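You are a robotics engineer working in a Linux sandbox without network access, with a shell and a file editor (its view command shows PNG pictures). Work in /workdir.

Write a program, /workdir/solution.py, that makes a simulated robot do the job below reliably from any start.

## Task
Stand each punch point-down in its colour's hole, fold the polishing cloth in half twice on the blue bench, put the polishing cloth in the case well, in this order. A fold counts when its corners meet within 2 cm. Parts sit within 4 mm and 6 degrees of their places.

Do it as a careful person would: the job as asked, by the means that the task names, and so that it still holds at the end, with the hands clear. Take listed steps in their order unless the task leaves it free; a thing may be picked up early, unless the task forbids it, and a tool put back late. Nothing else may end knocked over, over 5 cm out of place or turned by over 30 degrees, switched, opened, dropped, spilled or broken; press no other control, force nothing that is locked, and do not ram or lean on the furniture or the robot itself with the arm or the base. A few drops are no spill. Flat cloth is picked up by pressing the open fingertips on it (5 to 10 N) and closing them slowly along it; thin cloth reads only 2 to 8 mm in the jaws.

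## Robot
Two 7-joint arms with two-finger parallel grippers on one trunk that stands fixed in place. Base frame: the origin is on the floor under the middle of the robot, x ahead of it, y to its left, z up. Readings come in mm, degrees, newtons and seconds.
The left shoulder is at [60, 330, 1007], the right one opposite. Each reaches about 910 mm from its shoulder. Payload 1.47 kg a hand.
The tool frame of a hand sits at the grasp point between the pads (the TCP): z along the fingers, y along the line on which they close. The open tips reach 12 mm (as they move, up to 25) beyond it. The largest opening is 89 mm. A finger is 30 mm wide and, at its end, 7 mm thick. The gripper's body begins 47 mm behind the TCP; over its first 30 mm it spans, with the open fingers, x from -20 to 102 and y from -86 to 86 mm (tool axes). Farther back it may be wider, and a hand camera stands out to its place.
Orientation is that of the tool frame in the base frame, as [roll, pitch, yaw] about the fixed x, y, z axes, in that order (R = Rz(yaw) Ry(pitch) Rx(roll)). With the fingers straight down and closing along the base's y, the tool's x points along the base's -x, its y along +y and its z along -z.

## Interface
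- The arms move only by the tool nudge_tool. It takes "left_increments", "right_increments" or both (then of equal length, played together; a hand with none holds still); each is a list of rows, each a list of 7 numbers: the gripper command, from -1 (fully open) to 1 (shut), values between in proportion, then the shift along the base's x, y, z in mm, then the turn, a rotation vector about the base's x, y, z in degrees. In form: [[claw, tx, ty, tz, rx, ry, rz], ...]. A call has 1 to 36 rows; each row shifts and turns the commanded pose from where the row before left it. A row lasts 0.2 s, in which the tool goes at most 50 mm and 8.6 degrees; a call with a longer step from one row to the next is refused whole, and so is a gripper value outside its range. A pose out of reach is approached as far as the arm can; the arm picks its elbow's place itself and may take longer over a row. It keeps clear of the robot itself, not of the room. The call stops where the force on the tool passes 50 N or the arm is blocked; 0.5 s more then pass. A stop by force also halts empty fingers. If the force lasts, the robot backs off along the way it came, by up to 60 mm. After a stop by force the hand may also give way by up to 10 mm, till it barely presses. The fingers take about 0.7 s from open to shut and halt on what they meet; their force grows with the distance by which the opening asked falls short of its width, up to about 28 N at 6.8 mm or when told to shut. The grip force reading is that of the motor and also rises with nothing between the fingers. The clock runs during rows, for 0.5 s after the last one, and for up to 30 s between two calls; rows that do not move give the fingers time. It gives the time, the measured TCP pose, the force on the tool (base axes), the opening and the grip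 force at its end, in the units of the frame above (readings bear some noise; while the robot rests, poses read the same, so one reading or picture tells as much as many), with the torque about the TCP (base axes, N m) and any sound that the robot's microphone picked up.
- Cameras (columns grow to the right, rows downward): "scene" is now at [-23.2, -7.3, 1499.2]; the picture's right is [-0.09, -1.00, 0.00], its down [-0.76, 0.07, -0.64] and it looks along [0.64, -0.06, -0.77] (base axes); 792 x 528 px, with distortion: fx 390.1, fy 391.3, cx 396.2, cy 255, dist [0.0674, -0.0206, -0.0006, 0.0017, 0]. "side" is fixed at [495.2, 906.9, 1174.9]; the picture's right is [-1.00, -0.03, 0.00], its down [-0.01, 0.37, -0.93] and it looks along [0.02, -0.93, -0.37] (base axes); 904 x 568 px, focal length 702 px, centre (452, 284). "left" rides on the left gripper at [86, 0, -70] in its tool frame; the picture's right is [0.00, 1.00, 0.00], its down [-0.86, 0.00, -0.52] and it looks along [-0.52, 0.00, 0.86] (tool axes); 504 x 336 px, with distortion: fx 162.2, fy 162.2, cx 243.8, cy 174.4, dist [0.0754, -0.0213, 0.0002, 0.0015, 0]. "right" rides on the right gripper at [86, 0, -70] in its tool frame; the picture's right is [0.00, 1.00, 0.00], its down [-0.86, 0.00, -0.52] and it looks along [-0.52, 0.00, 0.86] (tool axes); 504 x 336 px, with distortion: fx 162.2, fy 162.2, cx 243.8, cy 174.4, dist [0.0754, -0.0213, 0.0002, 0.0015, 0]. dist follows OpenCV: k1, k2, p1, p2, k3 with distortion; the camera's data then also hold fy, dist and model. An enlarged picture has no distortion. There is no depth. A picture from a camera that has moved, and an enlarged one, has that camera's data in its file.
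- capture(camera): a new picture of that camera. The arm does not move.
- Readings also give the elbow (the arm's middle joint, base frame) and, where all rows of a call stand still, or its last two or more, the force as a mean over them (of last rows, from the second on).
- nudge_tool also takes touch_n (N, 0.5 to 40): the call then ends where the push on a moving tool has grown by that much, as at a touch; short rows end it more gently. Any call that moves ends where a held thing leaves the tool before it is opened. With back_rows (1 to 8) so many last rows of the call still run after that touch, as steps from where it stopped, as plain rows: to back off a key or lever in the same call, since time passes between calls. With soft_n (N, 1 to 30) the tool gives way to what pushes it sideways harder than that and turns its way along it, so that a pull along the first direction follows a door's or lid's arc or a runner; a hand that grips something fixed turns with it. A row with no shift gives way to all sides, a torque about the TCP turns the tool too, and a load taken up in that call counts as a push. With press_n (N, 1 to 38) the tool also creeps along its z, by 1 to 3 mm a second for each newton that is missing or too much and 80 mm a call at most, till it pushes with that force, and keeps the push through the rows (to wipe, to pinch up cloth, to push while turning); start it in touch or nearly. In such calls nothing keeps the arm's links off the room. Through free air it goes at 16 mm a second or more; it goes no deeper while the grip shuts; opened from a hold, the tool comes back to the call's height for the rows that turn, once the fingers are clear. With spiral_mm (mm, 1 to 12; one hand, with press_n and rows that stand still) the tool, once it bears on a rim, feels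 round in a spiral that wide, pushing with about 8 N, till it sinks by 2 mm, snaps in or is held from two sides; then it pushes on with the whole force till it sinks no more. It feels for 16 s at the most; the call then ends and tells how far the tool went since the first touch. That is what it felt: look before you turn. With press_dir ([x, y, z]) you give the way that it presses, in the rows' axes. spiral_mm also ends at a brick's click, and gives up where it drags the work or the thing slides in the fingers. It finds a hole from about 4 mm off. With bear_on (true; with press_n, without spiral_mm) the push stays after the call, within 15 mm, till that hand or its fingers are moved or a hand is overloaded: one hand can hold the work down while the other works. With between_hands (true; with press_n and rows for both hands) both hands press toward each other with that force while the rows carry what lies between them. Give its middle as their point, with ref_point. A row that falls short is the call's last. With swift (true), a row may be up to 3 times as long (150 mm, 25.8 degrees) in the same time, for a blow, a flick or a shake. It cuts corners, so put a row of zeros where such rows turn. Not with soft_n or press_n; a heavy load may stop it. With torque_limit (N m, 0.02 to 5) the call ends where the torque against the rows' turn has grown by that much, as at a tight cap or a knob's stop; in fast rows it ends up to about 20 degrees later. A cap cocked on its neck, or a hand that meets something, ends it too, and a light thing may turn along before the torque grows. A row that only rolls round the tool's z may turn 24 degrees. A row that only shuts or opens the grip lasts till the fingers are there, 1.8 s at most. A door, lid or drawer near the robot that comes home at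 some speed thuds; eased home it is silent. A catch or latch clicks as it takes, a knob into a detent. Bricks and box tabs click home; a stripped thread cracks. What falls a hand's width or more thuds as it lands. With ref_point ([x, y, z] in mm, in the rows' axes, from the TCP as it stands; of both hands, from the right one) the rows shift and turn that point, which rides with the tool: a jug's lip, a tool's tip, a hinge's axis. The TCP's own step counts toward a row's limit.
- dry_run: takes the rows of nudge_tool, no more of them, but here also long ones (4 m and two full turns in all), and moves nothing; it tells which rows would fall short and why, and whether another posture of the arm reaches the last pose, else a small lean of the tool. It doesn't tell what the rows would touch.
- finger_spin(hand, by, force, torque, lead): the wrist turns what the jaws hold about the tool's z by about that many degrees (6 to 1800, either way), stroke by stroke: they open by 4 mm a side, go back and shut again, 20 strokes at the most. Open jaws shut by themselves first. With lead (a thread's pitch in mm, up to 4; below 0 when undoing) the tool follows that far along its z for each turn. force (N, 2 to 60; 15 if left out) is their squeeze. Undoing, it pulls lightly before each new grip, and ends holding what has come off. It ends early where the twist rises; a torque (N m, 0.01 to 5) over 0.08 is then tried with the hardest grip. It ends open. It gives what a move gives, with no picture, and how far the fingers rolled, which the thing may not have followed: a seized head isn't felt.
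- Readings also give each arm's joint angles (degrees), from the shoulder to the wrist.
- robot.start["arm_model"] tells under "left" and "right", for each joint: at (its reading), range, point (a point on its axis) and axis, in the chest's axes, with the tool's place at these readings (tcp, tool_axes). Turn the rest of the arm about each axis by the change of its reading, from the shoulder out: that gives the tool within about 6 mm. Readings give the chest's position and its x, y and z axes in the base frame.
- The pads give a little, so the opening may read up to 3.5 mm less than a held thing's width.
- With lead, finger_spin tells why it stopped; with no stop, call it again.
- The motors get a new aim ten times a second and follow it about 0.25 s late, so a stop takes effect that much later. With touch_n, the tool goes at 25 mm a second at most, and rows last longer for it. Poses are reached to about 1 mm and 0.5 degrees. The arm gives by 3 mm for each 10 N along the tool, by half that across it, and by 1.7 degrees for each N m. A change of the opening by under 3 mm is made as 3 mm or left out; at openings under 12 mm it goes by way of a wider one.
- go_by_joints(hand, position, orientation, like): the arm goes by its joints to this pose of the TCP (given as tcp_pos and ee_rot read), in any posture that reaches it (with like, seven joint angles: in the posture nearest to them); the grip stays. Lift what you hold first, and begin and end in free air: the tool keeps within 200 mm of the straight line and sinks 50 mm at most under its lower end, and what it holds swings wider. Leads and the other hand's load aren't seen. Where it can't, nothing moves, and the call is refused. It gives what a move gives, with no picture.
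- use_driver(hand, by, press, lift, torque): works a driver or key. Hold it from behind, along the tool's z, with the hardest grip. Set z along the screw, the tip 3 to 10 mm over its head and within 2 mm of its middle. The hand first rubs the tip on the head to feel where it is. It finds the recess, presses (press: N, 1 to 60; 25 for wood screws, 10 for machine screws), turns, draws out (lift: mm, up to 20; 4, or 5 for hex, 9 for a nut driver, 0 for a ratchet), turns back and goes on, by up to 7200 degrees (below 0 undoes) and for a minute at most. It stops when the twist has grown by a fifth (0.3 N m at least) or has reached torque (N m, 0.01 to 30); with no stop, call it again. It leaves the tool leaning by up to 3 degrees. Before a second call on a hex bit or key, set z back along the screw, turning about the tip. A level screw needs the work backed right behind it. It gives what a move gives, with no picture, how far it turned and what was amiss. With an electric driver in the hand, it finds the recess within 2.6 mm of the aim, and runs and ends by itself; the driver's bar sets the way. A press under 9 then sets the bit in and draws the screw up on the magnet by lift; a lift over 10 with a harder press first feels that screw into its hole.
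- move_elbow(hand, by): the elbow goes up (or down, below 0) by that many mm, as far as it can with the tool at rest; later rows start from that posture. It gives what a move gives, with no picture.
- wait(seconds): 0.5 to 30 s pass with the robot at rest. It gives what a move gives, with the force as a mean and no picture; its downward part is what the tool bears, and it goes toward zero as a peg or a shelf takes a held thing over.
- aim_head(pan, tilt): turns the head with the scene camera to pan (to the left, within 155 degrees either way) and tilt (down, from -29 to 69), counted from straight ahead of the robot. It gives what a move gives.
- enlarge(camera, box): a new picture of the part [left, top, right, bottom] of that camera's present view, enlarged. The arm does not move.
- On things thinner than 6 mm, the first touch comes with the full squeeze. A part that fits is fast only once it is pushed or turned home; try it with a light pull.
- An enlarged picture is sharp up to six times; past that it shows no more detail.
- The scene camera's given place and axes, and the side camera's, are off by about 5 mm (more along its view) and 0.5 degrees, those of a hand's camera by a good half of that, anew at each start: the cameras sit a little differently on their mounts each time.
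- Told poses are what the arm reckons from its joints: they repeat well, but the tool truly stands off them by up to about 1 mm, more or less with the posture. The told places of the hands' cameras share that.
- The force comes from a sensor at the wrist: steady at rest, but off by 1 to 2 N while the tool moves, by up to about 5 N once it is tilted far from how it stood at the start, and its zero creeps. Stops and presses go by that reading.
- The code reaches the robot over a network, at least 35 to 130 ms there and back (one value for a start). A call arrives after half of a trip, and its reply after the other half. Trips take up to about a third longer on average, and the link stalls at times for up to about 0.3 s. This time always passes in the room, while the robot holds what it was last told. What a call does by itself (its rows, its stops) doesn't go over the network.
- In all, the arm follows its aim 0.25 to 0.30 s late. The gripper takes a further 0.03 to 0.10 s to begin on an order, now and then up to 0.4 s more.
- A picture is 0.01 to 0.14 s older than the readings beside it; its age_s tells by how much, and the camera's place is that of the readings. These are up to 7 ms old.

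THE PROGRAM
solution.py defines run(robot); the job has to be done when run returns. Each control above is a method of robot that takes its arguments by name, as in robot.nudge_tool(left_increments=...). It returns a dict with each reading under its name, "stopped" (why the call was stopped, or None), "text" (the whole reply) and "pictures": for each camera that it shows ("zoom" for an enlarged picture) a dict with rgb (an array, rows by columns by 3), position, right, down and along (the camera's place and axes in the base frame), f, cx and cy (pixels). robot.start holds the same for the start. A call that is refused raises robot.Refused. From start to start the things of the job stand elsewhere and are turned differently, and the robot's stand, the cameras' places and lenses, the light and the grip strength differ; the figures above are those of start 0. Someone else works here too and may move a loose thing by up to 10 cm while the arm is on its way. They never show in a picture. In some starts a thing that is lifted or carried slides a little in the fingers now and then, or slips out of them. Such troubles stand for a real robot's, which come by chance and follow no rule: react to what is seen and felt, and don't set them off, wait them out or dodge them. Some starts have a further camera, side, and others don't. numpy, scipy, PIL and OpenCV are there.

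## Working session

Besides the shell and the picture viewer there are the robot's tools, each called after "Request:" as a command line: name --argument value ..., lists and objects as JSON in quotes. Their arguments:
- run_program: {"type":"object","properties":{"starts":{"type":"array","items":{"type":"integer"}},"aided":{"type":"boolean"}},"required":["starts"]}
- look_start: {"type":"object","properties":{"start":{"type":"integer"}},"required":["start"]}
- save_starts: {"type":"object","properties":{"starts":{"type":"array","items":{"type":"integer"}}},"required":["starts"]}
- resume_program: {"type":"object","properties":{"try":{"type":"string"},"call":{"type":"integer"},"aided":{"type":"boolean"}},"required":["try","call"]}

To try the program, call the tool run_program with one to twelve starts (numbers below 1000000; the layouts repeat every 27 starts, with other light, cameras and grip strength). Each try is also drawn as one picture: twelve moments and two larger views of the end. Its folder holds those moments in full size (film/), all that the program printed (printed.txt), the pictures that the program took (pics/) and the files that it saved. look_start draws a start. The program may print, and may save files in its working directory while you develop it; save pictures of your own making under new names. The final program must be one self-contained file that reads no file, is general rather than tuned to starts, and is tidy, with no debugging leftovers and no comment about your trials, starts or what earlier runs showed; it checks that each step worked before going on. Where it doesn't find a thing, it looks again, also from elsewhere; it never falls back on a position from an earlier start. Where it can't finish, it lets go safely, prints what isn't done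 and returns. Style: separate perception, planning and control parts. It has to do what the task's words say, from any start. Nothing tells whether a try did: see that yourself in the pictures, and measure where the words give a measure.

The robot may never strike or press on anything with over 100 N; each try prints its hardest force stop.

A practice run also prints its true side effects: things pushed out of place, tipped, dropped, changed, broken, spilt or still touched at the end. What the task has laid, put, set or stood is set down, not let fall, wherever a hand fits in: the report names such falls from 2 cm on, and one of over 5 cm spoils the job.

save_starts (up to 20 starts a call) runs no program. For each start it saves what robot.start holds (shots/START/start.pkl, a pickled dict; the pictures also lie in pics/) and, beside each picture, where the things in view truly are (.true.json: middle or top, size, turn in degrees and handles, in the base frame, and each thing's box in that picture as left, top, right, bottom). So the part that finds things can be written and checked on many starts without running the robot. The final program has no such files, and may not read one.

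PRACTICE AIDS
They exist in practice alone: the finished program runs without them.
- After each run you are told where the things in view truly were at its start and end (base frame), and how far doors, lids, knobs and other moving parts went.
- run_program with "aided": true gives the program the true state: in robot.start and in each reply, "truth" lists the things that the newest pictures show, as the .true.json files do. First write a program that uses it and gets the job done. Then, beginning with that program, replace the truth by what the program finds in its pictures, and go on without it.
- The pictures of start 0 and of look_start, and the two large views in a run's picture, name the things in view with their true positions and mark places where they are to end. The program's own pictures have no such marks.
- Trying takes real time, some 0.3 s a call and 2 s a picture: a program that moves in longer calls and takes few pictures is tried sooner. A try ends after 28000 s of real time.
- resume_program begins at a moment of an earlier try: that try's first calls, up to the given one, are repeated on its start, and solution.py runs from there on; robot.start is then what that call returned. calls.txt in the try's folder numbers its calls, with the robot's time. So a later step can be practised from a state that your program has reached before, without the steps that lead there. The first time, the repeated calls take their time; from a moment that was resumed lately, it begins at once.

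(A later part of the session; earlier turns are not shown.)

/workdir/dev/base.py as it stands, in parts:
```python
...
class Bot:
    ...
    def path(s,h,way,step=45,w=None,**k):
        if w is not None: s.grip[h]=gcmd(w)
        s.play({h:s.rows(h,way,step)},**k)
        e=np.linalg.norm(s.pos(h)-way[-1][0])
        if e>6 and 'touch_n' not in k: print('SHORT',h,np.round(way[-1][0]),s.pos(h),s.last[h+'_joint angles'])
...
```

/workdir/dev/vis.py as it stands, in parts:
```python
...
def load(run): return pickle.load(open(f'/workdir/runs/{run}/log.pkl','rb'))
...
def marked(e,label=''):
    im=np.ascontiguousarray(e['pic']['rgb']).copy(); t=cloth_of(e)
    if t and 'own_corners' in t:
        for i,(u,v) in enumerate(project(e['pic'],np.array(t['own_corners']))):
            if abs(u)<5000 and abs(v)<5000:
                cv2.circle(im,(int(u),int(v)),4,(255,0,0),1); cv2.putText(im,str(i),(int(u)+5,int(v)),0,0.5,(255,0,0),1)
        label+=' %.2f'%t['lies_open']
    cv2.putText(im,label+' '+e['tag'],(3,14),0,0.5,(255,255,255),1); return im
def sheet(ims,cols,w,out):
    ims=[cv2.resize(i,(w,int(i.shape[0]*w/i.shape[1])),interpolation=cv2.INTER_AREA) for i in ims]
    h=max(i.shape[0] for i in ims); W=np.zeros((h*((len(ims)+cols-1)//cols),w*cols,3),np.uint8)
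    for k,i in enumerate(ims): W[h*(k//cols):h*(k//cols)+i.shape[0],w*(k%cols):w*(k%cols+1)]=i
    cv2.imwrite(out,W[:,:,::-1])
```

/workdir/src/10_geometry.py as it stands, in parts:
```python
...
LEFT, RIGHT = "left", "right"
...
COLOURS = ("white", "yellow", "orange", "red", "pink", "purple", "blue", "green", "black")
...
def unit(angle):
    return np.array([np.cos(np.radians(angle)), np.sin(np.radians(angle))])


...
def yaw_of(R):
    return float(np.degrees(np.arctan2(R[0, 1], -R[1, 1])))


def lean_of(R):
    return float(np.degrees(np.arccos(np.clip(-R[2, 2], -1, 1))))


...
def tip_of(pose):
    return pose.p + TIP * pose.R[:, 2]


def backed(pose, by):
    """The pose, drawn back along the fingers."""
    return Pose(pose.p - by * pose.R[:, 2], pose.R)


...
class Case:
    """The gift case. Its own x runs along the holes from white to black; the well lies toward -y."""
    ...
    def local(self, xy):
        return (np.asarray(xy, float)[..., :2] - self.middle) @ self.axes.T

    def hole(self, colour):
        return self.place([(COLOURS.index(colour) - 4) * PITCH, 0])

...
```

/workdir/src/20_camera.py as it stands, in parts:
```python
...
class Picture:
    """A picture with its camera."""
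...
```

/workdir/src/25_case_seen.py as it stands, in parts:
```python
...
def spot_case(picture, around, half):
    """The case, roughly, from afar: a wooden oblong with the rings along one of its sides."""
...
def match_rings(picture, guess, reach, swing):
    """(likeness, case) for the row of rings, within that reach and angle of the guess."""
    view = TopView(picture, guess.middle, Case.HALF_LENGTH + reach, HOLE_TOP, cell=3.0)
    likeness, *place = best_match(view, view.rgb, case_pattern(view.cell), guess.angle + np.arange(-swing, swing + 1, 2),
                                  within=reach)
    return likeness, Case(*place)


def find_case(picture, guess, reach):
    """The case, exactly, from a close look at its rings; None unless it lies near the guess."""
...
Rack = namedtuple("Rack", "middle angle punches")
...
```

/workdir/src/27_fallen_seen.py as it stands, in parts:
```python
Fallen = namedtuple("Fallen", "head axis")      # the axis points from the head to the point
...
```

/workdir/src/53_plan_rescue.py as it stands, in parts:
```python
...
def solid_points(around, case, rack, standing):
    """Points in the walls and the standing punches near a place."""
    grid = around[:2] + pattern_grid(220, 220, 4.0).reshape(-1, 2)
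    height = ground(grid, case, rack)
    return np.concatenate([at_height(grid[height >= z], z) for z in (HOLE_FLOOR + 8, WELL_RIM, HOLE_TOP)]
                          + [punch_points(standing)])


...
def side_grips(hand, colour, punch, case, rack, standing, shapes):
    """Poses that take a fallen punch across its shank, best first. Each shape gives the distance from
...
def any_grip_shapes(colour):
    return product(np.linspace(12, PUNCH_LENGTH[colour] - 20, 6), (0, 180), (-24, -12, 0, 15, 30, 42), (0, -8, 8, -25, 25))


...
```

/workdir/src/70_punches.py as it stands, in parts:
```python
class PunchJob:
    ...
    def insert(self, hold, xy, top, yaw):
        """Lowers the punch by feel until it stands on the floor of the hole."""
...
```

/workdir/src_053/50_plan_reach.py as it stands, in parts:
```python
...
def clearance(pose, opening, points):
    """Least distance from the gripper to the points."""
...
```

```bash
cd /workdir; ls runs | tail -8; for s in 56 58 63; do echo == $s; cut -c1-170 runs/056_start$s/printed.txt | head -130; done
```

```text
054_start60
054_start62
055_start55
055_start57
055_start64
056_start56
056_start58
056_start63
== 56
#8 13 case [551.7, 22.2] 59.8
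#14 24 mount left [0.5, 0.4, -1.4, 0.1, 0.0, 0.1]
#22 33 case [565.2, 44.5] 60.0
#30 47 case [565.6, 44.5] 60.0
#38 60 case [565.0, 44.7] 60.0
#46 73 case [565.1, 44.6] 59.9
#51 80 rack [555.2, -315.1] -0.4 9
#57 91 DROP black 4 14
#59 94 rack [555.1, -314.9] -0.5 8
#61 97 case [564.9, 44.4] 60.0
#65 107 holes 0 {}
#67 109  spots 0.87 0.63 0.69
#73 116 fallen 0.80 [599.5, -107.0, 762.5, 253.4, 12.4]
#73 116 lies [true [588.0, -147.0, 770.0] tilt 105] black [607.0, -81.7, 756.7] [-2.8, -9.4, 2.2] False
#76 123  take [0.4, -0.0, -0.4] [0.1, -0.3, 0.2]
#78 127  took 11.8
#78 127  fetch right Hold(pitch=132.4, offset=9.0, depth=0, inset=-1.6)
#82 135  spots 0.92 0.75 0.66
#88 143 fallen 0.91 [482.4, -542.3, 751.9, 226.3, -0.1]
#88 143 lies [true [454.0, -573.0, 746.0] tilt 90] black [501.0, -522.7, 752.0] [-6.9, -7.2, -0.0] False
#91 152  take [2.0, 1.3, 2.3] [-0.1, -0.2, 1.1]
#93 156  took 0.0
#93 156  fetch right None
#95 160  spots 0.93 0.66 0.72
#101 166 fallen 0.90 [482.3, -540.9, 751.1, 226.5, 0.6]
#101 166 lies [true [454.0, -572.0, 746.0] tilt 90] black [500.9, -521.3, 750.8] [-6.9, -7.3, 0.1] False
#104 174  take [-1.0, -0.6, 2.5] [0.2, -0.1, 0.4]
#106 177  took 11.8
#106 177  fetch right Hold(pitch=132.5, offset=40.9, depth=0, inset=-36.2)
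#112 187  spots 0.92 0.69 0.62
#118 194 fallen 0.91 [509.7, -494.7, 752.0, 226.5, -0.1]
#118 194 lies [true [481.0, -525.0, 746.0] tilt 90] black [528.3, -475.1, 752.1] [-6.9, -7.3, -0.0] False
#121 204  take [0.9, 1.9, 2.4] [-0.5, -0.7, 0.8]
#123 208  took 11.8
#123 208  fetch right Hold(pitch=-48.0, offset=-42.2, depth=0, inset=40.3)
#129 219  spots 0.91 0.62 0.71
#135 226 fallen 0.91 [511.0, -492.2, 752.3, 227.0, 0.1]
#135 226 lies [true [483.0, -523.0, 746.0] tilt 90] black [529.4, -472.4, 752.2] [-6.8, -7.3, 0.0] False
#138 234  take [-1.0, -0.1, 2.4] [0.1, 0.1, 0.4]
#140 238  took 11.8
#140 238  fetch right Hold(pitch=132.3, offset=40.8, depth=0, inset=-34.5)
#146 247  spots 0.91 0.78 0.70
#152 255 fallen 0.90 [509.3, -494.3, 751.1, 226.6, 0.2]
#152 255 lies [true [481.0, -525.0, 746.0] tilt 90] black [527.9, -474.7, 751.0] [-6.9, -7.3, 0.0] False
#155 262  take [-0.2, -0.5, 1.9] [-0.3, -0.2, 0.5]
#157 266  took 11.8
#157 266  fetch right Hold(pitch=120.1, offset=48.5, depth=0, inset=-24.4)
RESCUE FAILED the black punch has fallen and could not be stood up {'name': 'black grip punch', 'centre': [482.0, -525.0, 746.0], 'size': [12.0, 12.0, 144.0], 'yaw': 137.
#163 275 rack [555.1, -315.1] -0.4 8
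#181 308 DROP blue 5 12
#183 311 rack [555.1, -315.0] -0.3 6
#185 315 case [565.0, 44.8] 60.0
#189 325 holes 2 {}
#191 328  spots 0.77 0.28 0.22
#197 335 fallen 0.86 [613.6, -16.7, 757.4, 252.7, -1.0]
#197 335 lies [true [602.0, -52.0, 752.0] tilt 90] blue [621.6, 9.1, 757.9] [-3.0, -9.5, -0.2] False
#200 343  take [0.0, -0.6, 1.7] [-0.1, -0.1, 0.8]
#202 347  took 11.8
#202 347  fetch right Hold(pitch=118.8, offset=46.6, depth=0, inset=-21.8)
#208 358  spots 0.93 0.27 0.26
#214 364 fallen 0.83 [506.7, -495.5, 762.5, 227.1, -0.7]
#214 364 lies [true [482.0, -525.0, 757.0] tilt 90] blue [525.0, -475.7, 762.9] [-6.8, -7.3, -0.1] False
#217 373  take [-0.0, -0.5, -0.7] [0.0, -0.3, 0.0]
#219 377  took 11.8
#219 377  fetch right Hold(pitch=-47.3, offset=-39.2, depth=0, inset=43.0)
#225 387  spots 0.93 0.25 0.26
#231 394 fallen 0.91 [515.9, -495.8, 749.7, 230.0, -1.0]
#231 394 lies [true [493.0, -527.0, 746.0] tilt 90] blue [533.3, -475.2, 750.2] [-6.4, -7.7, -0.2] True
#232 394  stand Hold(pitch=82.0, offset=27.7, depth=0, inset=7.9) [617.1, -315.4] -58.5 30.0
#235 400  take [1.1, 0.7, 11.6] [-0.2, -0.4, -0.1]
#236 403  took 21.3
#238 406  spots 0.94 0.27 0.28
#244 412 fallen 0.92 [516.5, -496.5, 751.6, 229.2, -1.7]
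#244 412 lies [true [493.0, -527.0, 746.0] tilt 90] blue [534.2, -476.0, 752.5] [-6.5, -7.6, -0.3] False
#247 421  take [1.9, 0.8, 1.8] [0.9, 1.3, 3.9]
#249 424  took 11.8
#249 424  fetch right Hold(pitch=-58.3, offset=-44.9, depth=0, inset=31.2)
#255 434  spots 0.89 0.24 0.24
#261 442 fallen 0.91 [508.2, -495.2, 752.7, 227.8, -1.4]
#261 442 lies [true [484.0, -524.0, 746.0] tilt 90] blue [526.3, -475.2, 753.4] [-6.7, -7.4, -0.2] False
#264 452  take [0.5, 1.0, 2.5] [-0.5, -0.5, 0.8]
#266 456  took 11.8
#266 456  fetch right Hold(pitch=-46.3, offset=-39.7, depth=0, inset=40.1)
#272 468  spots 0.91 0.26 0.27
#278 476 fallen 0.91 [510.1, -493.4, 752.0, 226.9, 0.1]
#278 476 lies [true [485.0, -522.0, 746.0] tilt 90] blue [528.6, -473.7, 752.0] [-6.8, -7.3, 0.0] False
#281 485  take [-1.2, -1.4, 2.4] [0.0, -0.1, 0.4]
#283 489  took 11.8
#283 489  fetch right Hold(pitch=131.9, offset=39.6, depth=0, inset=-33.2)
RESCUE FAILED the blue punch has fallen and could not be stood up {'name': 'blue grip punch', 'centre': [482.0, -524.0, 746.0], 'size': [12.0, 12.0, 136.0], 'yaw': -43.0,
#289 498 rack [554.7, -314.2] -0.2 6
#295 510 DROP purple 6 12
#297 513 rack [555.1, -315.0] -0.6 5
#299 516 case [564.8, 45.1] 60.0
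#303 526 holes 3 {}
#305 529  spots 0.84 0.55 0.45
#311 536 fallen 0.84 [581.7, -9.1, 757.0, 240.5, -1.1]
#311 536 lies [true [563.0, -39.0, 752.0] tilt 90] purple [595.0, 14.3, 757.5] [-4.9, -8.7, -0.2] True
RESCUE FAILED the purple punch has fallen where no hand can get at it {'name': 'purple grip punch', 'centre': [563.0, -39.0, 752.0], 'size': [12.0, 12.0, 132.0], 'yaw': -
#313 540 rack [555.1, -315.1] -0.5 5
#367 629 DROP white 5 8
#369 632 rack [554.7, -315.5] -0.5 0
#371 635 case [564.9, 45.1] 60.1
#375 644 holes 8 {}
#377 647  spots 0.82 0.53 0.49
#383 654 fallen 0.80 [524.7, -85.1, 763.6, 241.0, 18.0]
#383 654 lies [true [513.0, -107.0, 770.0] tilt 110] white [537.2, -62.6, 755.2] [-4.6, -8.3, 3.1] False
STOPPED 385 659.9 stopped in row 1 (right hand): the force on the tool passed its limit at 50 N (the readings are from after the stop); the commanded pose is now the me
#386 661  take [-6.5, -8.5, 12.9] [-0.3, -0.4, 0.0]
#387 664  took 20.5
#387 664  fetch right None
#389 666  spots 0.79 0.60 0.45
#395 672 fallen 0.78 [527.6, -82.3, 764.5, 240.6, 16.3]
#395 672 lies [true [515.0, -104.0, 769.0] tilt 110] white [540.3, -59.7, 756.9] [-4.7, -8.4, 2.8] False
#398 678  take [-5.1, -9.1, 11.5] [0.0, -0.3, 0.0]
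#399 681  took 20.5
#399 681  fetch right None
#401 682  spots 0.72 0.63 0.46
#407 689 fallen 0.62 [529.5, -81.0, 759.9, 55.0, -39.3]
#413 694 fallen 0.67 [562.9, -43.5, 755.2, 241.2, 0.4]
#413 694 lies [true [519.0, -99.0, 769.0] tilt 109] white [575.9, -19.8, 755.0] [-4.8, -8.8, 0.1] False
RESCUE FAILED the white punch has fallen where no hand can get at it {'name': 'white grip punch', 'centre': [519.0, -99.0, 769.0], 'size': [12.0, 12.0, 112.0], 'yaw': -23
#415 698 rack [554.6, -314.5] -0.2 0
FAILED end
sim 698.1 real 1176 calls 415
== 58
#8 13 case [695.6, -144.2] 172.0
#14 23 mount left [-0.8, 0.3, 2.4, -0.3, -0.2, -0.0]
#22 34 case [693.3, -136.4] 172.1
#28 44 mount right [4.4, -0.5, 3.5, -0.0, 0.0, -0.1]
#33 51 rack [579.1, -322.2] 0.1 9
#39 62 DROP black 3 6
#41 65 rack [578.5, -321.6] 0.3 8
#43 68 case [693.9, -137.3] 172.1
#47 76 holes 0 {}
#49 80  spots 0.77 0.69 0.50
#55 85 fallen 0.85 [622.5, -194.3, 749.9, 239.9, -1.3]
#55 85 lies [true [598.0, -232.0, 746.0] tilt 90] black [636.1, -170.9, 750.5] [-5.0, -8.6, -0.2] True
#58 92  take [0.2, 0.8, 0.2] [0.3, -0.1, 0.7]
#60 95  took 11.7
#60 95  fetch right Hold(pitch=90.1, offset=55.9, depth=0, inset=5.1)
#66 106  spots 0.91 0.53 0.58
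#72 112 fallen 0.88 [512.7, -500.5, 751.8, 225.9, -1.1]
#72 112 lies [true [480.0, -532.0, 746.0] tilt 90] black [531.4, -481.1, 752.3] [-7.0, -7.2, -0.2] False
#75 120  take [1.7, 1.6, 2.6] [0.2, 0.2, 0.4]
#77 124  took 11.7
#77 124  fetch right Hold(pitch=-47.2, offset=-41.5, depth=0, inset=39.7)
#83 134  spots 0.91 0.53 0.59
#89 140 fallen 0.89 [513.9, -501.1, 750.4, 225.2, -0.5]
#89 140 lies [true [481.0, -532.0, 746.0] tilt 90] black [532.9, -481.9, 750.6] [-7.0, -7.1, -0.1] True
#90 140  stand Hold(pitch=82.0, offset=27.7, depth=0, inset=7.9) [516.5, -321.9] -74.0 30.0
#93 147  take [0.3, 0.3, 0.3] [0.1, 0.5, 0.8]
#95 151  took 11.7
#96 156  upright [true [517.0, -322.0, 886.0] tilt 0] black
#98 159  tap 0 26.1 [0.9, 0.0, -1.4]
#102 167 rack [578.6, -321.4] 0.5 9
#144 229 DROP purple 4 11
#146 232 rack [579.3, -322.5] 0.1 5
#148 236 case [693.9, -136.6] 172.2
#152 244 holes 3 {}
#154 248  spots 0.72 0.54 0.42
#160 254 fallen 0.78 [615.3, -181.4, 747.3, 212.5, -3.2]
#160 254 lies [true [581.0, -201.0, 746.0] tilt 90] purple [638.1, -167.0, 748.8] [-8.4, -5.4, -0.6] True
#163 260  take [0.6, -1.1, 1.8] [0.4, -0.1, 0.7]
#165 263  took 11.7
#165 263  fetch right Hold(pitch=119.6, offset=61.8, depth=0, inset=-37.2)
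#171 273  spots 0.83 0.40 0.39
#177 279 fallen 0.85 [524.2, -490.7, 750.6, 225.8, -1.7]
#177 279 lies [true [496.0, -517.0, 746.0] tilt 90] purple [543.0, -471.3, 751.4] [-7.0, -7.2, -0.3] True
#178 279  stand Hold(pitch=82.0, offset=27.7, depth=0, inset=7.9) [455.3, -322.7] -43.9 6.0
#181 287  take [0.8, 0.2, 0.4] [-0.1, 0.4, 2.7]
#183 291  took 11.7
#184 296  upright [true [456.0, -322.0, 879.0] tilt 0] purple
#186 299  tap 0 50.4 [0.6, 0.4, -0.9]
#190 308 rack [579.0, -323.0] 0.2 6
#202 324  done None purple
#203 326 travel short right [6.5, 25.3, -29.3] ['right hand out of reach, approached as far as the arm can: row 7 (row 7: joint 5, 6 at its end (1 is at the shoulder); sh
#204 328 travel short right [3.9, 17.4, -20.5] ['right hand out of reach, approached as far as the arm can: row 2 (row 2: joint 5, 6 at its end (1 is at the shoulder); sh
#208 336 rack [578.9, -321.7] 0.2 5
#210 340 case [693.9, -137.3] 172.0
#214 348 holes 3 {}
#216 351  spots 0.55 0.45 0.44
#222 358 fallen 0.51 [659.1, -132.8, 804.7, 172.3, -8.5]
#224 360  spots 0.63 0.49 0.42
#230 369 fallen 0.49 [662.6, -125.6, 806.6, 111.6, 87.7]
#232 372  spots 0.65 0.71 0.37
#238 379 fallen 0.19 [620.4, -124.9, 649.3, 309.6, -75.7]
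#244 385 fallen 0.32 [584.1, -191.3, 849.1, 499.2, 12.4]
#246 387  spots 0.69 0.56 0.42
#252 395 fallen 0.57 [659.3, -132.0, 803.4, 352.1, 1.0]
#258 401 fallen 0.21 [613.8, -226.9, 797.7, 125.8, -14.6]
#260 404  spots 0.60 0.51 0.39
#266 412 fallen 0.59 [659.6, -132.2, 804.5, 352.0, 0.1]
#268 415  spots 0.49 0.38 0.35
#270 420  spots 0.42 0.43 0.38
#274 428  spots 0.36 0.31 0.23
#276 433  spots 0.34 0.36 0.34
#278 438  spots 0.39 0.40 0.34
#280 442  spots 0.33 0.39 0.31
RESCUE FAILED the purple punch has fallen and is nowhere to be seen {'name': 'purple grip punch', 'centre': [597.0, -205.0, 806.0], 'size': [12.0, 12.0, 132.0], 'yaw': -1
#284 453 rack [579.2, -321.7] 0.1 5
#314 503 DROP orange 3 6
#316 507 rack [579.2, -321.4] 0.0 2
#318 511 case [694.6, -138.2] 171.9
#322 519 holes 6 {}
#324 523  spots 0.80 0.47 0.17
#330 531 fallen 0.84 [657.4, -253.0, 749.1, 331.4, -2.3]
#330 531 lies [true [686.0, -269.0, 746.0] tilt 90] orange [633.7, -240.0, 750.2] [8.8, -4.8, -0.4] True
#331 531  stand Hold(pitch=68.0, offset=25.9, depth=0, inset=11.9) [703.2, -321.4] 60.8 6.0
#334 542  take [-1.0, 0.2, 1.4] [-0.1, 0.0, -0.2]
#336 546  took 12.0
#337 551  upright [true [704.0, -321.0, 875.0] tilt 1] orange
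#339 555  tap 0 50.2 [0.8, 0.0, -0.6]
#343 560 rack [579.0, -321.8] -0.0 3
#373 609 DROP white 3 9
#375 613 rack [579.4, -322.3] 0.1 0
#377 616 case [694.0, -137.7] 171.8
#381 625 holes 8 {}
#383 629  spots 0.82 0.66 0.60
#389 637 fallen 0.82 [820.7, -221.3, 747.4, 199.7, 0.8]
#389 637 lies [true [792.0, -231.0, 746.0] tilt 90] white [846.1, -212.2, 747.0] [-9.4, -3.4, 0.1] True
#392 643  take [-2.9, 0.6, 1.8] [-0.5, 0.0, 1.0]
#394 647  took 11.7
#394 647  fetch right Hold(pitch=119.7, offset=39.6, depth=0, inset=-24.5)
#400 658  spots 0.85 0.60 0.69
#406 665 fallen 0.82 [502.7, -509.6, 746.3, 225.8, -1.6]
#406 665 lies [true [483.0, -530.0, 746.0] tilt 90] white [521.5, -490.2, 747.0] [-7.0, -7.2, -0.3] True
#407 665  stand Hold(pitch=82.0, offset=27.7, depth=0, inset=7.9) [672.4, -322.1] 60.7 6.0
#410 674  take [-0.0, -0.2, 0.3] [0.5, 0.1, 0.4]
#412 677  took 0.0
#414 680  spots 0.84 0.69 0.59
#420 687 fallen 0.83 [508.4, -517.8, 746.7, 223.6, -0.3]
#420 687 lies [true [487.0, -539.0, 746.0] tilt 90] white [527.9, -499.2, 746.9] [-7.2, -6.9, -0.1] True
#421 687  stand Hold(pitch=82.0, offset=27.7, depth=0, inset=7.9) [672.4, -322.1] 60.7 6.0
#424 697  take [0.8, -0.1, 0.4] [0.3, 0.2, 1.9]
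#426 700  took 12.0
#427 704  upright [true [673.0, -322.0, 869.0] tilt 0] white
#429 708  tap 0 50.5 [0.2, -0.1, -0.4]
#433 715 rack [579.1, -321.4] -0.1 1
FAILED end
sim 736.3 real 1288 calls 445
== 63
#8 13 case [615.2, -114.7] 104.0
#14 23 mount left [-0.4, -0.9, 3.0, 0.1, -0.0, 0.0]
#22 33 case [614.3, -113.3] 104.2
#28 43 mount right [1.7, -1.8, -2.6, 0.1, 0.1, -0.0]
#33 51 rack [596.3, -388.3] -9.5 9
#39 62 DROP black 1 12
#41 64 rack [595.9, -387.8] -9.5 8
#43 68 case [616.9, -114.7] 104.2
#47 79 holes 0 {}
#49 81  spots 0.83 0.70 0.71
#55 86 fallen 0.86 [568.9, -203.7, 749.6, 258.4, -1.2]
#55 86 lies [true [558.0, -246.0, 746.0] tilt 90] black [574.3, -177.2, 750.2] [-2.0, -9.8, -0.2] True
#58 92  take [-0.5, 0.5, -0.6] [-0.2, 0.0, 1.4]
#60 96  took 12.0
#60 96  fetch right Hold(pitch=90.0, offset=56.4, depth=0, inset=6.0)
#66 106  spots 0.90 0.60 0.65
#72 112 fallen 0.88 [534.4, -508.8, 751.4, 225.9, -1.4]
#72 112 lies [true [502.0, -539.0, 746.0] tilt 90] black [553.2, -489.5, 752.1] [-7.0, -7.2, -0.3] False
#75 118  take [-0.7, -1.5, 1.8] [-0.8, 0.1, 1.0]
#77 122  took 11.6
#77 122  fetch right Hold(pitch=118.4, offset=50.4, depth=0, inset=-23.9)
#83 130  spots 0.91 0.70 0.57
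#89 135 fallen 0.88 [531.8, -509.3, 750.3, 226.2, -1.4]
#89 135 lies [true [500.0, -540.0, 746.0] tilt 90] black [550.5, -489.8, 751.0] [-6.9, -7.2, -0.2] True
#92 142  take [0.1, 0.1, -0.4] [0.2, 0.3, -0.3]
#94 145  took 0.0
#94 145  fetch right None
#96 148  spots 0.89 0.62 0.62
#102 153 fallen 0.88 [478.7, -563.9, 751.0, 226.6, -0.7]
#102 153 lies [true [447.0, -595.0, 746.0] tilt 90] black [497.2, -544.3, 751.4] [-6.9, -7.3, -0.1] True
#103 153  stand Hold(pitch=82.0, offset=27.7, depth=0, inset=7.9) [534.8, -377.6] -80.7 30.0
#106 160  take [0.3, 0.7, 0.1] [0.4, 0.0, 0.7]
#108 164  took 11.6
#109 169  upright [true [536.0, -378.0, 886.0] tilt 0] black
#111 172  tap 0 26.5 [-2.7, -1.0, -6.3]
#115 180 rack [596.1, -388.0] -9.3 9
#181 284 DROP red 2 13
#183 286 rack [595.9, -387.8] -9.5 3
#185 290 case [617.1, -114.4] 104.2
#189 302 holes 5 {}
#191 305  spots 0.81 0.51 0.54
#197 311 fallen 0.85 [450.6, -231.3, 748.7, 262.9, -1.1]
#197 311 lies [true [445.0, -266.0, 746.0] tilt 90] red [453.9, -204.5, 749.2] [-1.2, -9.9, -0.2] True
#198 311  stand Hold(pitch=82.0, offset=27.7, depth=0, inset=7.9) [565.3, -382.7] -80.9 6.0
#201 319  take [-0.4, 0.2, 0.1] [0.2, 0.5, 0.0]
#203 323  took 11.6
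#204 329  upright [true [565.0, -382.0, 876.0] tilt 0] red
#206 333  tap 0 50.0 [-0.4, -1.5, -5.4]
#210 342 rack [596.3, -388.0] -9.5 4
#228 372 DROP orange 6 13
#230 373 rack [596.1, -388.5] -9.6 2
#232 376 case [617.4, -114.1] 104.3
#236 387 holes 6 {}
#238 389  spots 0.80 0.13 0.28
#244 395 fallen 0.83 [594.4, -297.9, 749.1, 308.2, -1.9]
#244 395 lies [true [615.0, -323.0, 746.0] tilt 90] orange [577.7, -276.7, 750.0] [6.2, -7.9, -0.3] True
#245 395  stand Hold(pitch=82.0, offset=27.7, depth=0, inset=7.9) [565.5, -383.3] -81.0 6.0
#248 405  take [0.4, 0.2, 0.5] [-0.1, 0.8, -0.4]
#250 408  took 12.0
#251 416  upright [true [564.0, -383.0, 873.0] tilt 0] orange
#253 419  tap 0 49.3 [0.0, -1.1, -4.7]
#257 427 rack [596.2, -387.7] -9.7 3
#287 473 DROP white 1 7
#289 477 rack [596.2, -387.7] -9.6 0
#291 480 case [617.5, -114.2] 104.3
#295 491 holes 8 {}
#297 493  spots 0.78 0.62 0.53
#303 500 fallen 0.76 [614.4, -280.7, 748.6, 284.7, -1.0]
#303 500 lies [true [622.0, -308.0, 746.0] tilt 90] white [607.5, -254.6, 749.1] [2.5, -9.7, -0.2] True
#306 508  take [0.3, 0.6, -0.5] [-0.1, 0.3, 1.9]
#308 511  took 11.6
#308 511  fetch right Hold(pitch=-89.6, offset=-59.6, depth=0, inset=6.4)
#314 522  spots 0.74 0.70 0.53
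#320 529 fallen 0.31 [240.8, -708.7, 839.8, 182.3, -24.1]
#326 535 fallen 0.68 [531.3, -506.2, 751.7, 224.8, -33.2]
#326 535 lies [true [514.0, -523.0, 746.0] tilt 90] white [547.3, -490.2, 766.5] [-5.9, -5.9, -5.5] False
#329 544  take [1.0, 0.4, 1.5] [0.8, -0.3, -0.9]
#331 548  took 11.6
#331 548  fetch right Hold(pitch=-27.0, offset=-12.5, depth=0, inset=29.1)
STOPPED 332 550.7 stopped in row 9 (right hand): the force on the tool passed its limit at 50 N (the readings are from after the stop); the commanded pose is now the me
#337 559  spots 0.73 0.61 0.70
#343 567 fallen 0.26 [227.3, -714.1, 750.6, 10.2, 30.4]
#349 571 fallen 0.32 [262.5, -705.5, 832.5, 378.8, 45.8]
#355 576 fallen 0.31 [224.7, -666.9, 825.5, 429.5, -34.8]
#357 580  spots 0.85 0.73 0.61
#363 588 fallen 0.83 [511.5, -533.0, 746.9, 225.9, -0.7]
#363 588 lies [true [491.0, -553.0, 746.0] tilt 90] white [530.3, -513.6, 747.3] [-7.0, -7.2, -0.1] True
#364 588  stand Hold(pitch=82.0, offset=27.7, depth=0, inset=7.9) [657.3, -398.0] 53.5 6.0
#367 597  take [0.3, 0.2, 0.1] [0.3, 0.4, -0.4]
#369 600  took 11.6
#370 604  upright [true [658.0, -397.0, 870.0] tilt 0] white
#372 608  tap 0 49.9 [-2.3, -0.7, 0.2]
#376 614 rack [596.3, -384.4] -9.8 1
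#390 636 case [617.1, -114.6] 104.3
#392 642 holes 9 {}
sim 647.4 real 1126 calls 394
```

```bash
cd /workdir; cat dev/d2.py; cat dev/show.py dev/lib.py dev/vis.py; nproc
```

```text
_place=PunchJob.place
def place(J,colour,hold):
    rig,b=J.rig,J.bench
    if colour not in DROP: return _place(J,colour,hold)
    DROP.remove(colour)
    carried=CARRY_HEIGHT+PUNCH_LENGTH[colour]; case=b.case; yaw=yaw_at_case(hold,colour,case,b.placed)[1]
    route=carry_route(hold.axis(rig.pose(RIGHT)),case.hole(colour),[b.rack[:2],(case.middle,case.angle)],b.standing().values())
    yaws=[yaw_of(rig.pose(RIGHT).R)]*(len(route)>2)+[yaw]*len(route)
    rows=[]; at=rig.pose(RIGHT)
    for xy,y in zip(route,yaws):
        g=hold.pose(xy,carried,y); rows+=increments(RIGHT,at,g,rows_needed(RIGHT,at,g,35)); at=g
    k=rng.integers(1,max(2,len(rows)-1)); rig.play({RIGHT:[[0 if i<k else 22,*r] for i,r in enumerate(rows[:k+3])]}); note('DROP',colour,k,len(rows))
    return False
PunchJob.place=place
_do=Rescue.do
def do(R,colour,near):
    try: _do(R,colour,near)
    except Failed as e:
        print('RESCUE FAILED',e,S.truth[colour+' grip punch']); R.bench.give_way(RIGHT); LOST.append(colour); R.bench.placed.append(colour)
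Rescue.do=do
LOST=[]
def trial(S):
    global rng,DROP
    rng=np.random.default_rng(int(abs(S.start['right_tcp_pos'][0]*10))); DROP=DROPS(rng)
    rig=Rig(S); b=Bench(rig); b.survey(); ch=b.check_holes
    def check(colours):
        if len(colours)==9 and LOST: raise Failed('end')
        ch(colours)
    b.check_holes=check
    PunchJob(rig,b).do(); b.park(RIGHT)
def DROPS(rng): return ['black','white']+list(rng.choice(COLOURS[1:-1],2,replace=False))
#!/usr/bin/env python3
import sys,glob,os,re; sys.path.insert(0,'/workdir/dev')
from vis import *
run=sys.argv[1]; cols=int(sys.argv[2]); w=int(sys.argv[3]); pat=sys.argv[4] if len(sys.argv)>4 else '.'
ims=[]
for d in sorted(glob.glob(f'/workdir/runs/{run}*')):
    n=os.path.basename(d)
    if not os.path.exists(d+'/log.pkl'): continue
    L=load(n); L=[e for e,nx in zip(L,L[1:]+[None]) if not(nx and nx['n']==e['n']+1 and nx['tag']==e['tag'] and nx['cam']==e['cam'] and e['pic'].get('dist') is not None)]
    ims+=[marked(e,n[9:]) for e in L if re.search(pat,e['tag']) and not(e['tag']=='start' and e['cam']=='scene')]
sheet(ims,cols,w,'/workdir/v/a.png')
import glob,json,pickle
_src=''.join(open(f).read() for f in sorted(glob.glob('/workdir/src/*.py')))
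exec(compile(_src,'SRC','exec'))
def things(s):
    T={}
    for f in glob.glob(f'/workdir/shots/{s}/pics/*.true.json')+glob.glob(f'/workdir/shots/{(s+27)%54}/pics/*.true.json'):
        for t in json.load(open(f))['things']: T[t['name']]=t
    return T
def true_case(T):
    c=T['gift case']; return Case(np.array(c['centre'][:2])+94*unit(c['yaw']+90),c['yaw'])
def true_punches(T): return {c:np.array(T[c+' grip punch']['centre'][:2]) for c in COLOURS if c+' grip punch' in T}
import sys,pickle,numpy as np,cv2
sys.path.insert(0,'/workdir/dev')
from base import project
def load(run): return pickle.load(open(f'/workdir/runs/{run}/log.pkl','rb'))
def cloth_of(e):
    t=[t for t in (e['truth'] or []) if t['name']=='polishing cloth']; return t[0] if t else None
def marked(e,label=''):
    im=np.ascontiguousarray(e['pic']['rgb']).copy(); t=cloth_of(e)
    if t and 'own_corners' in t:
        for i,(u,v) in enumerate(project(e['pic'],np.array(t['own_corners']))):
            if abs(u)<5000 and abs(v)<5000:
                cv2.circle(im,(int(u),int(v)),4,(255,0,0),1); cv2.putText(im,str(i),(int(u)+5,int(v)),0,0.5,(255,0,0),1)
        label+=' %.2f'%t['lies_open']
    cv2.putText(im,label+' '+e['tag'],(3,14),0,0.5,(255,255,255),1); return im
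def sheet(ims,cols,w,out):
    ims=[cv2.resize(i,(w,int(i.shape[0]*w/i.shape[1])),interpolation=cv2.INTER_AREA) for i in ims]
    h=max(i.shape[0] for i in ims); W=np.zeros((h*((len(ims)+cols-1)//cols),w*cols,3),np.uint8)
    for k,i in enumerate(ims): W[h*(k//cols):h*(k//cols)+i.shape[0],w*(k%cols):w*(k%cols+1)]=i
    cv2.imwrite(out,W[:,:,::-1])
2
```

```bash
cd /workdir; ls runs/056_start58; sed -n 188,204p runs/056_start58/calls.txt | cut -c1-260; python - <<'E'
import sys; sys.path.insert(0,'dev')
from vis import *
L=load('056_start58')
ims=[]
for e in L:
    if 186<e['n']<218:
        t=[t for t in e['truth'] or [] if t['name'].startswith('purple grip')]
        print(e['n'],e['tag'],e['state']['right_tcp_pos'],e['state']['right_ee_rot'],e['state']['right_gripper_width'],[(x['centre'],x['tilt']) for x in t])
        if e['n']<204: ims.append(marked(e,str(e['n'])))
sheet(ims,3,500,'v/a.png')
E
```

```text
calls.txt
film
film.png
log.pkl
pics
printed.txt
solution.py
188 301.9 s nudge_tool
189 307.6 s nudge_tool
190 307.8 s enlarge
191 312.0 s nudge_tool
192 312.1 s enlarge
193 314.8 s nudge_tool
194 316.1 s nudge_tool
195 317.3 s nudge_tool
196 319.8 s nudge_tool
197 319.9 s enlarge
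198 320.8 s nudge_tool
199 321.7 s nudge_tool
200 322.7 s nudge_tool
201 323.9 s nudge_tool
202 324.0 s enlarge
203 326.4 s nudge_tool
204 327.5 s nudge_tool
190 view_rack [575.4, -257.0, 1014.2] [179.6, -1.9, 87.7] 88.8 [([455.0, -323.0, 812.0], 0)]
192 see_punch [455.5, -323.4, 918.6] [180.0, 0.0, 0.3] 29.7 [([455.0, -323.0, 812.0], 0)]
197 place [594.5, -207.6, 940.0] [-179.9, 0.0, 10.4] 12.0 [([594.0, -207.0, 883.0], 0)]
202 see_punch [597.2, -202.0, 936.4] [179.9, -0.6, 10.8] 18.9 [([597.0, -205.0, 806.0], 0)]
208 view_rack [578.5, -259.7, 1015.3] [-179.9, -0.1, 90.2] 88.8 [([597.0, -205.0, 806.0], 0)]
210 view_case [661.9, -19.1, 1034.0] [179.9, -14.9, 23.7] 88.8 [([597.0, -205.0, 806.0], 0)]
212 check_holes [637.2, -99.2, 1016.5] [179.9, 0.2, 82.4] 88.8 [([597.0, -205.0, 806.0], 0)]
214 check_holes [665.4, -205.6, 1013.4] [180.0, 0.0, -98.3] 88.8 [([597.0, -205.0, 806.0], 0)]
216 locate_fallen [540.8, -214.6, 1054.3] [-180.0, -15.2, 13.5] 88.8 [([597.0, -205.0, 806.0], 0)]
```

View /workdir/v/a.png

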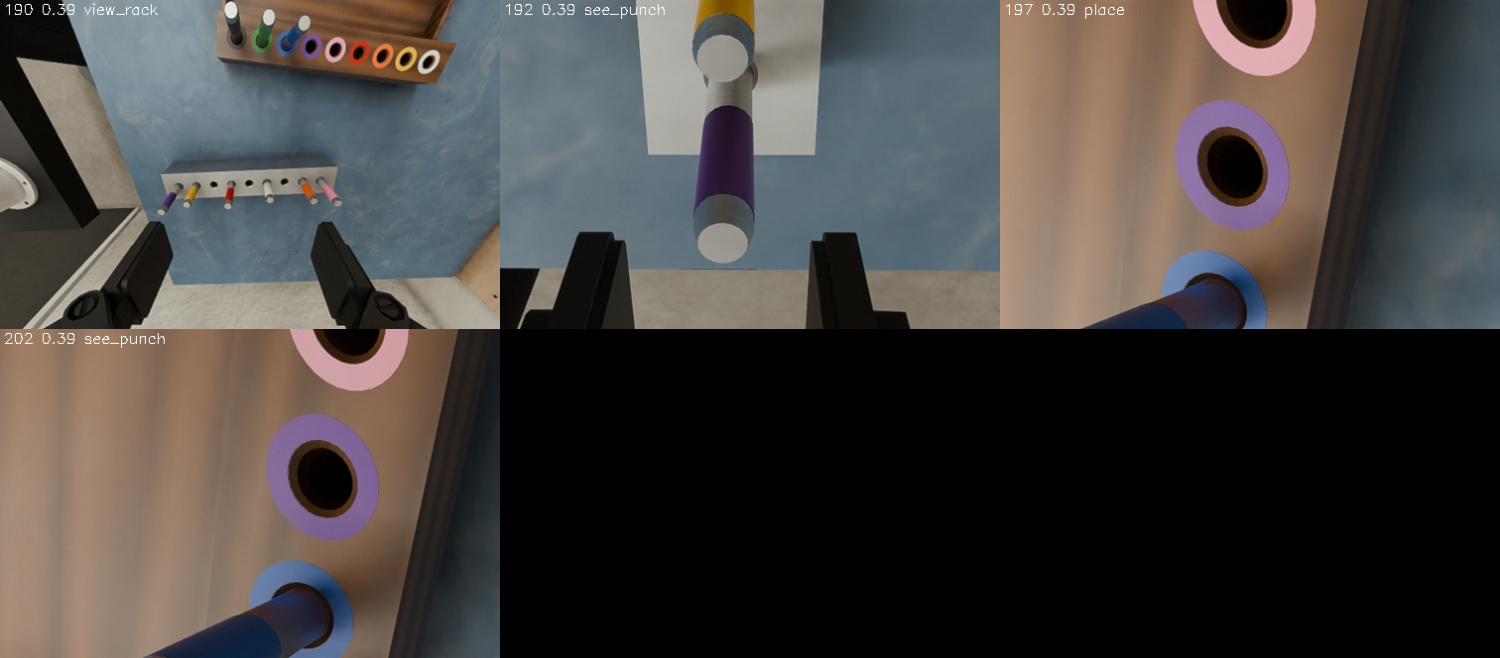

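```bash
cd /workdir; python - <<'E'
import sys; sys.path.insert(0,'dev')
from vis import *
from lib import *
def note(*a): pass
import lib; lib.note=note
L=load('056_start56')
ims=[]
for e in L:
    if 22<e['n']<30 and e['tag']=='view_rings':
        f=find_case(Picture(e['pic']),Case([565.2,44.5],60),40)
        print(e['n'],e['tag'],e['state']['right_tcp_pos'],e['state']['right_ee_rot'],f and (f.middle,f.angle))
        ims.append(marked(e,str(e['n'])))
    if 378<e['n']<385: ims.append(marked(e,str(e['n'])))
sheet(ims,3,500,'v/a.png')
case=Case([564.9,45.1],60.1); rack=Rack(np.array([554.7,-315.5]),-.5,{})
p=Fallen(np.array([537.2,-62.6,755.2]),np.array([-.46,-.83,.31]))
st={c:case.hole(c) for c in COLOURS[1:]}
g=side_grips(RIGHT,'white',p,case,rack,st,any_grip_shapes('white'))
ob=solid_points(p.head,case,rack,st)
for k in g[:5]: print(case.local(tip_of(k)).round(1),tip_of(k)[2].round(1),round(yaw_of(k.R)),round(lean_of(k.R)),k.R[:,2].round(2),[round(clearance(backed(k,b),21,ob),1) for b in (0,8,16,30,50)])
E
```

```text
24 view_rings [604.5, 8.2, 961.9] [179.9, 0.0, -43.4] (array([561.63830013,  48.71538423]), 59.808328194509926)
26 view_rings [537.4, 24.0, 968.3] [179.7, -29.7, 36.6] (array([549.8153752 ,  17.98548194]), 59.86005769439801)
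28 view_rings [540.0, 92.3, 962.6] [-179.8, -0.2, 116.4] (array([554.78047448,  18.18858336]), 59.81008840204106)
[-175.3  -30.7] 774.3 61 42 [ 0.32  0.59 -0.74] [20.3, 24.5, 27.6, 36.7, 53.6]
[-176.3  -30.8] 773.6 61 30 [ 0.24  0.44 -0.87] [17.7, 23.8, 24.4, 30.9, 46.3]
[-175.3  -31.4] 774.3 61 43 [ 0.41  0.54 -0.74] [19.0, 25.6, 28.2, 36.3, 52.4]
[-175.3  -30.1] 774.3 61 43 [ 0.23  0.64 -0.74] [19.1, 23.7, 27.5, 37.4, 54.7]
[-190.5  -31. ] 779.3 61 42 [ 0.32  0.59 -0.74] [33.8, 37.4, 42.2, 52.5, 69.5]
```

View /workdir/v/a.png

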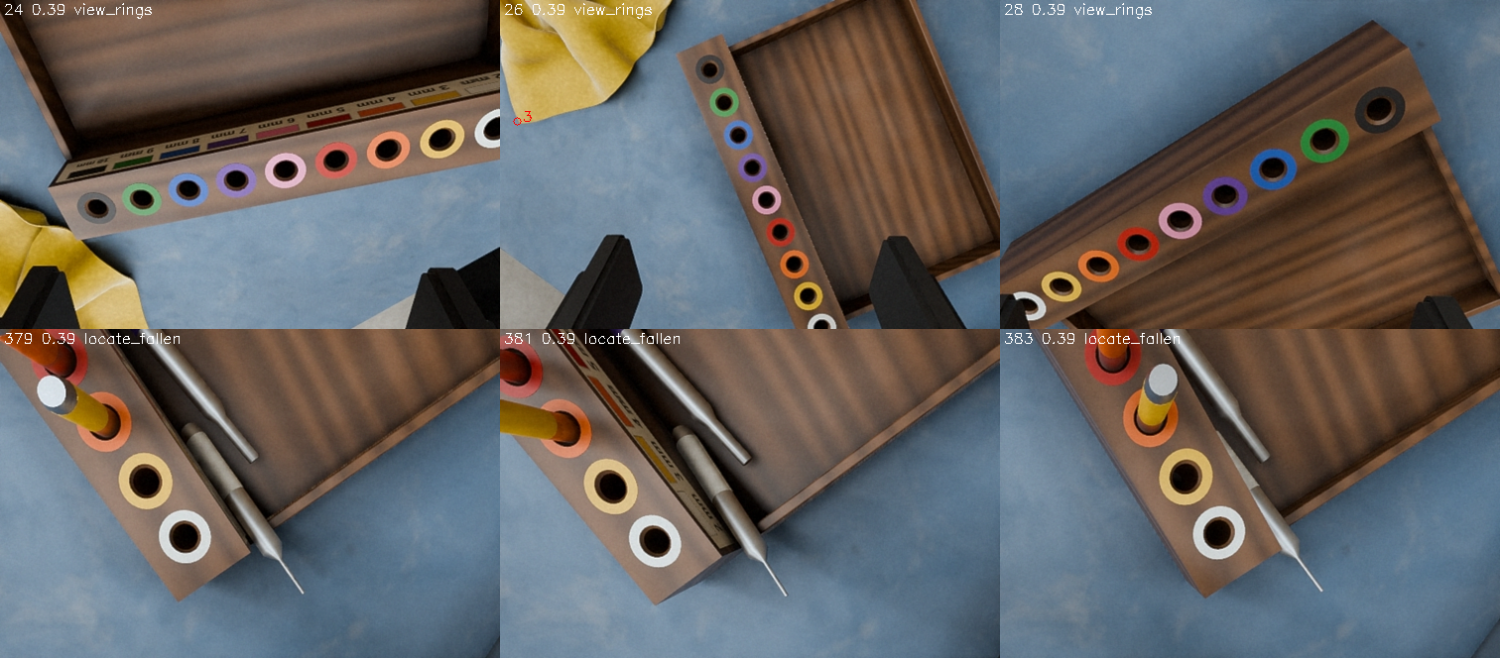

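```bash
cd /workdir; cat /tmp/c1.py; python - <<'E'
import sys; sys.path.insert(0,'dev')
from vis import *
from lib import *
L=load('056_start56')
ims=[]
for e in L:
    if e['n'] in (22,30,61,8):
        p=Picture(e['pic']); s=spot_case(p,Case([551.7,22.2],60).well,130); print(e['n'],s.middle,s.angle)
        for k in (-1,0,1): print('   ',k,match_rings(p,Case(np.array([551.7,22.2])+31*k*unit(60),60),8,2)[0])
        ims.append(marked(e,str(e['n'])))
sheet(ims,2,700,'v/a.png')
E
```

```text
exec(open('/workdir/dev/lib.py').read())
import re,time,sys
def note(*a):
    global LAST; LAST=a
rng=np.random.default_rng(0)
for r in sys.argv[1:]:
    L=pickle.load(open(f'/workdir/runs/{r}/log.pkl','rb')); T={}; out=[]
    for e in L:
        T.update({t['name']:t for t in e['truth'] or []})
        if 'gift case' not in T: continue
        tc=true_case(T); p=Picture(e['pic'])
        if e['tag']=='overviews' and e['n']<270:
            c=spot_case(p,WORK_AREA,380); out.append('#%d %s '%(e['n'],e['cam'][0])+('None' if c is None else '%.0f/%.0f'%(length(c.middle-tc.middle),wrap(c.angle-tc.angle))))
        elif e['tag'] in('view_case','missing_punches') and p.dist is None:
            c=find_case(p,Case(tc.middle+rng.normal(size=2)*30,tc.angle+rng.normal()*8),110); out.append('#%d V %s '%(e['n'],LAST[1])+('None' if c is None else '%.0f/%.1f'%(length(c.middle-tc.middle),wrap(c.angle-tc.angle))))
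        elif e['tag']=='view_rack' and p.dist is None:
            P=np.array(list(true_punches(T).values())); k=find_rack(p,np.array(e['state']['right_tcp_pos'][:2]),130,COLOURS); out.append('R %s %s'%(LAST[1],k and len(k.punches)))
    print(r,' | '.join(out))
8 [551.92606339  23.27325502] 59.0
    -1 0.5068300366401672
    0 0.8124796748161316
    1 0.565445065498352
22 [565.99903811  43.9666605 ] 60.0
    -1 0.22742445766925812
    0 0.5431428551673889
    1 0.629961371421814
30 [565.99903811  43.9666605 ] 60.0
    -1 0.1297888606786728
    0 0.33024922013282776
    1 0.41150957345962524
61 [563.40096189  45.4666605 ] 60.0
    -1 0.13007350265979767
    0 0.3354078233242035
    1 0.42631861567497253
```

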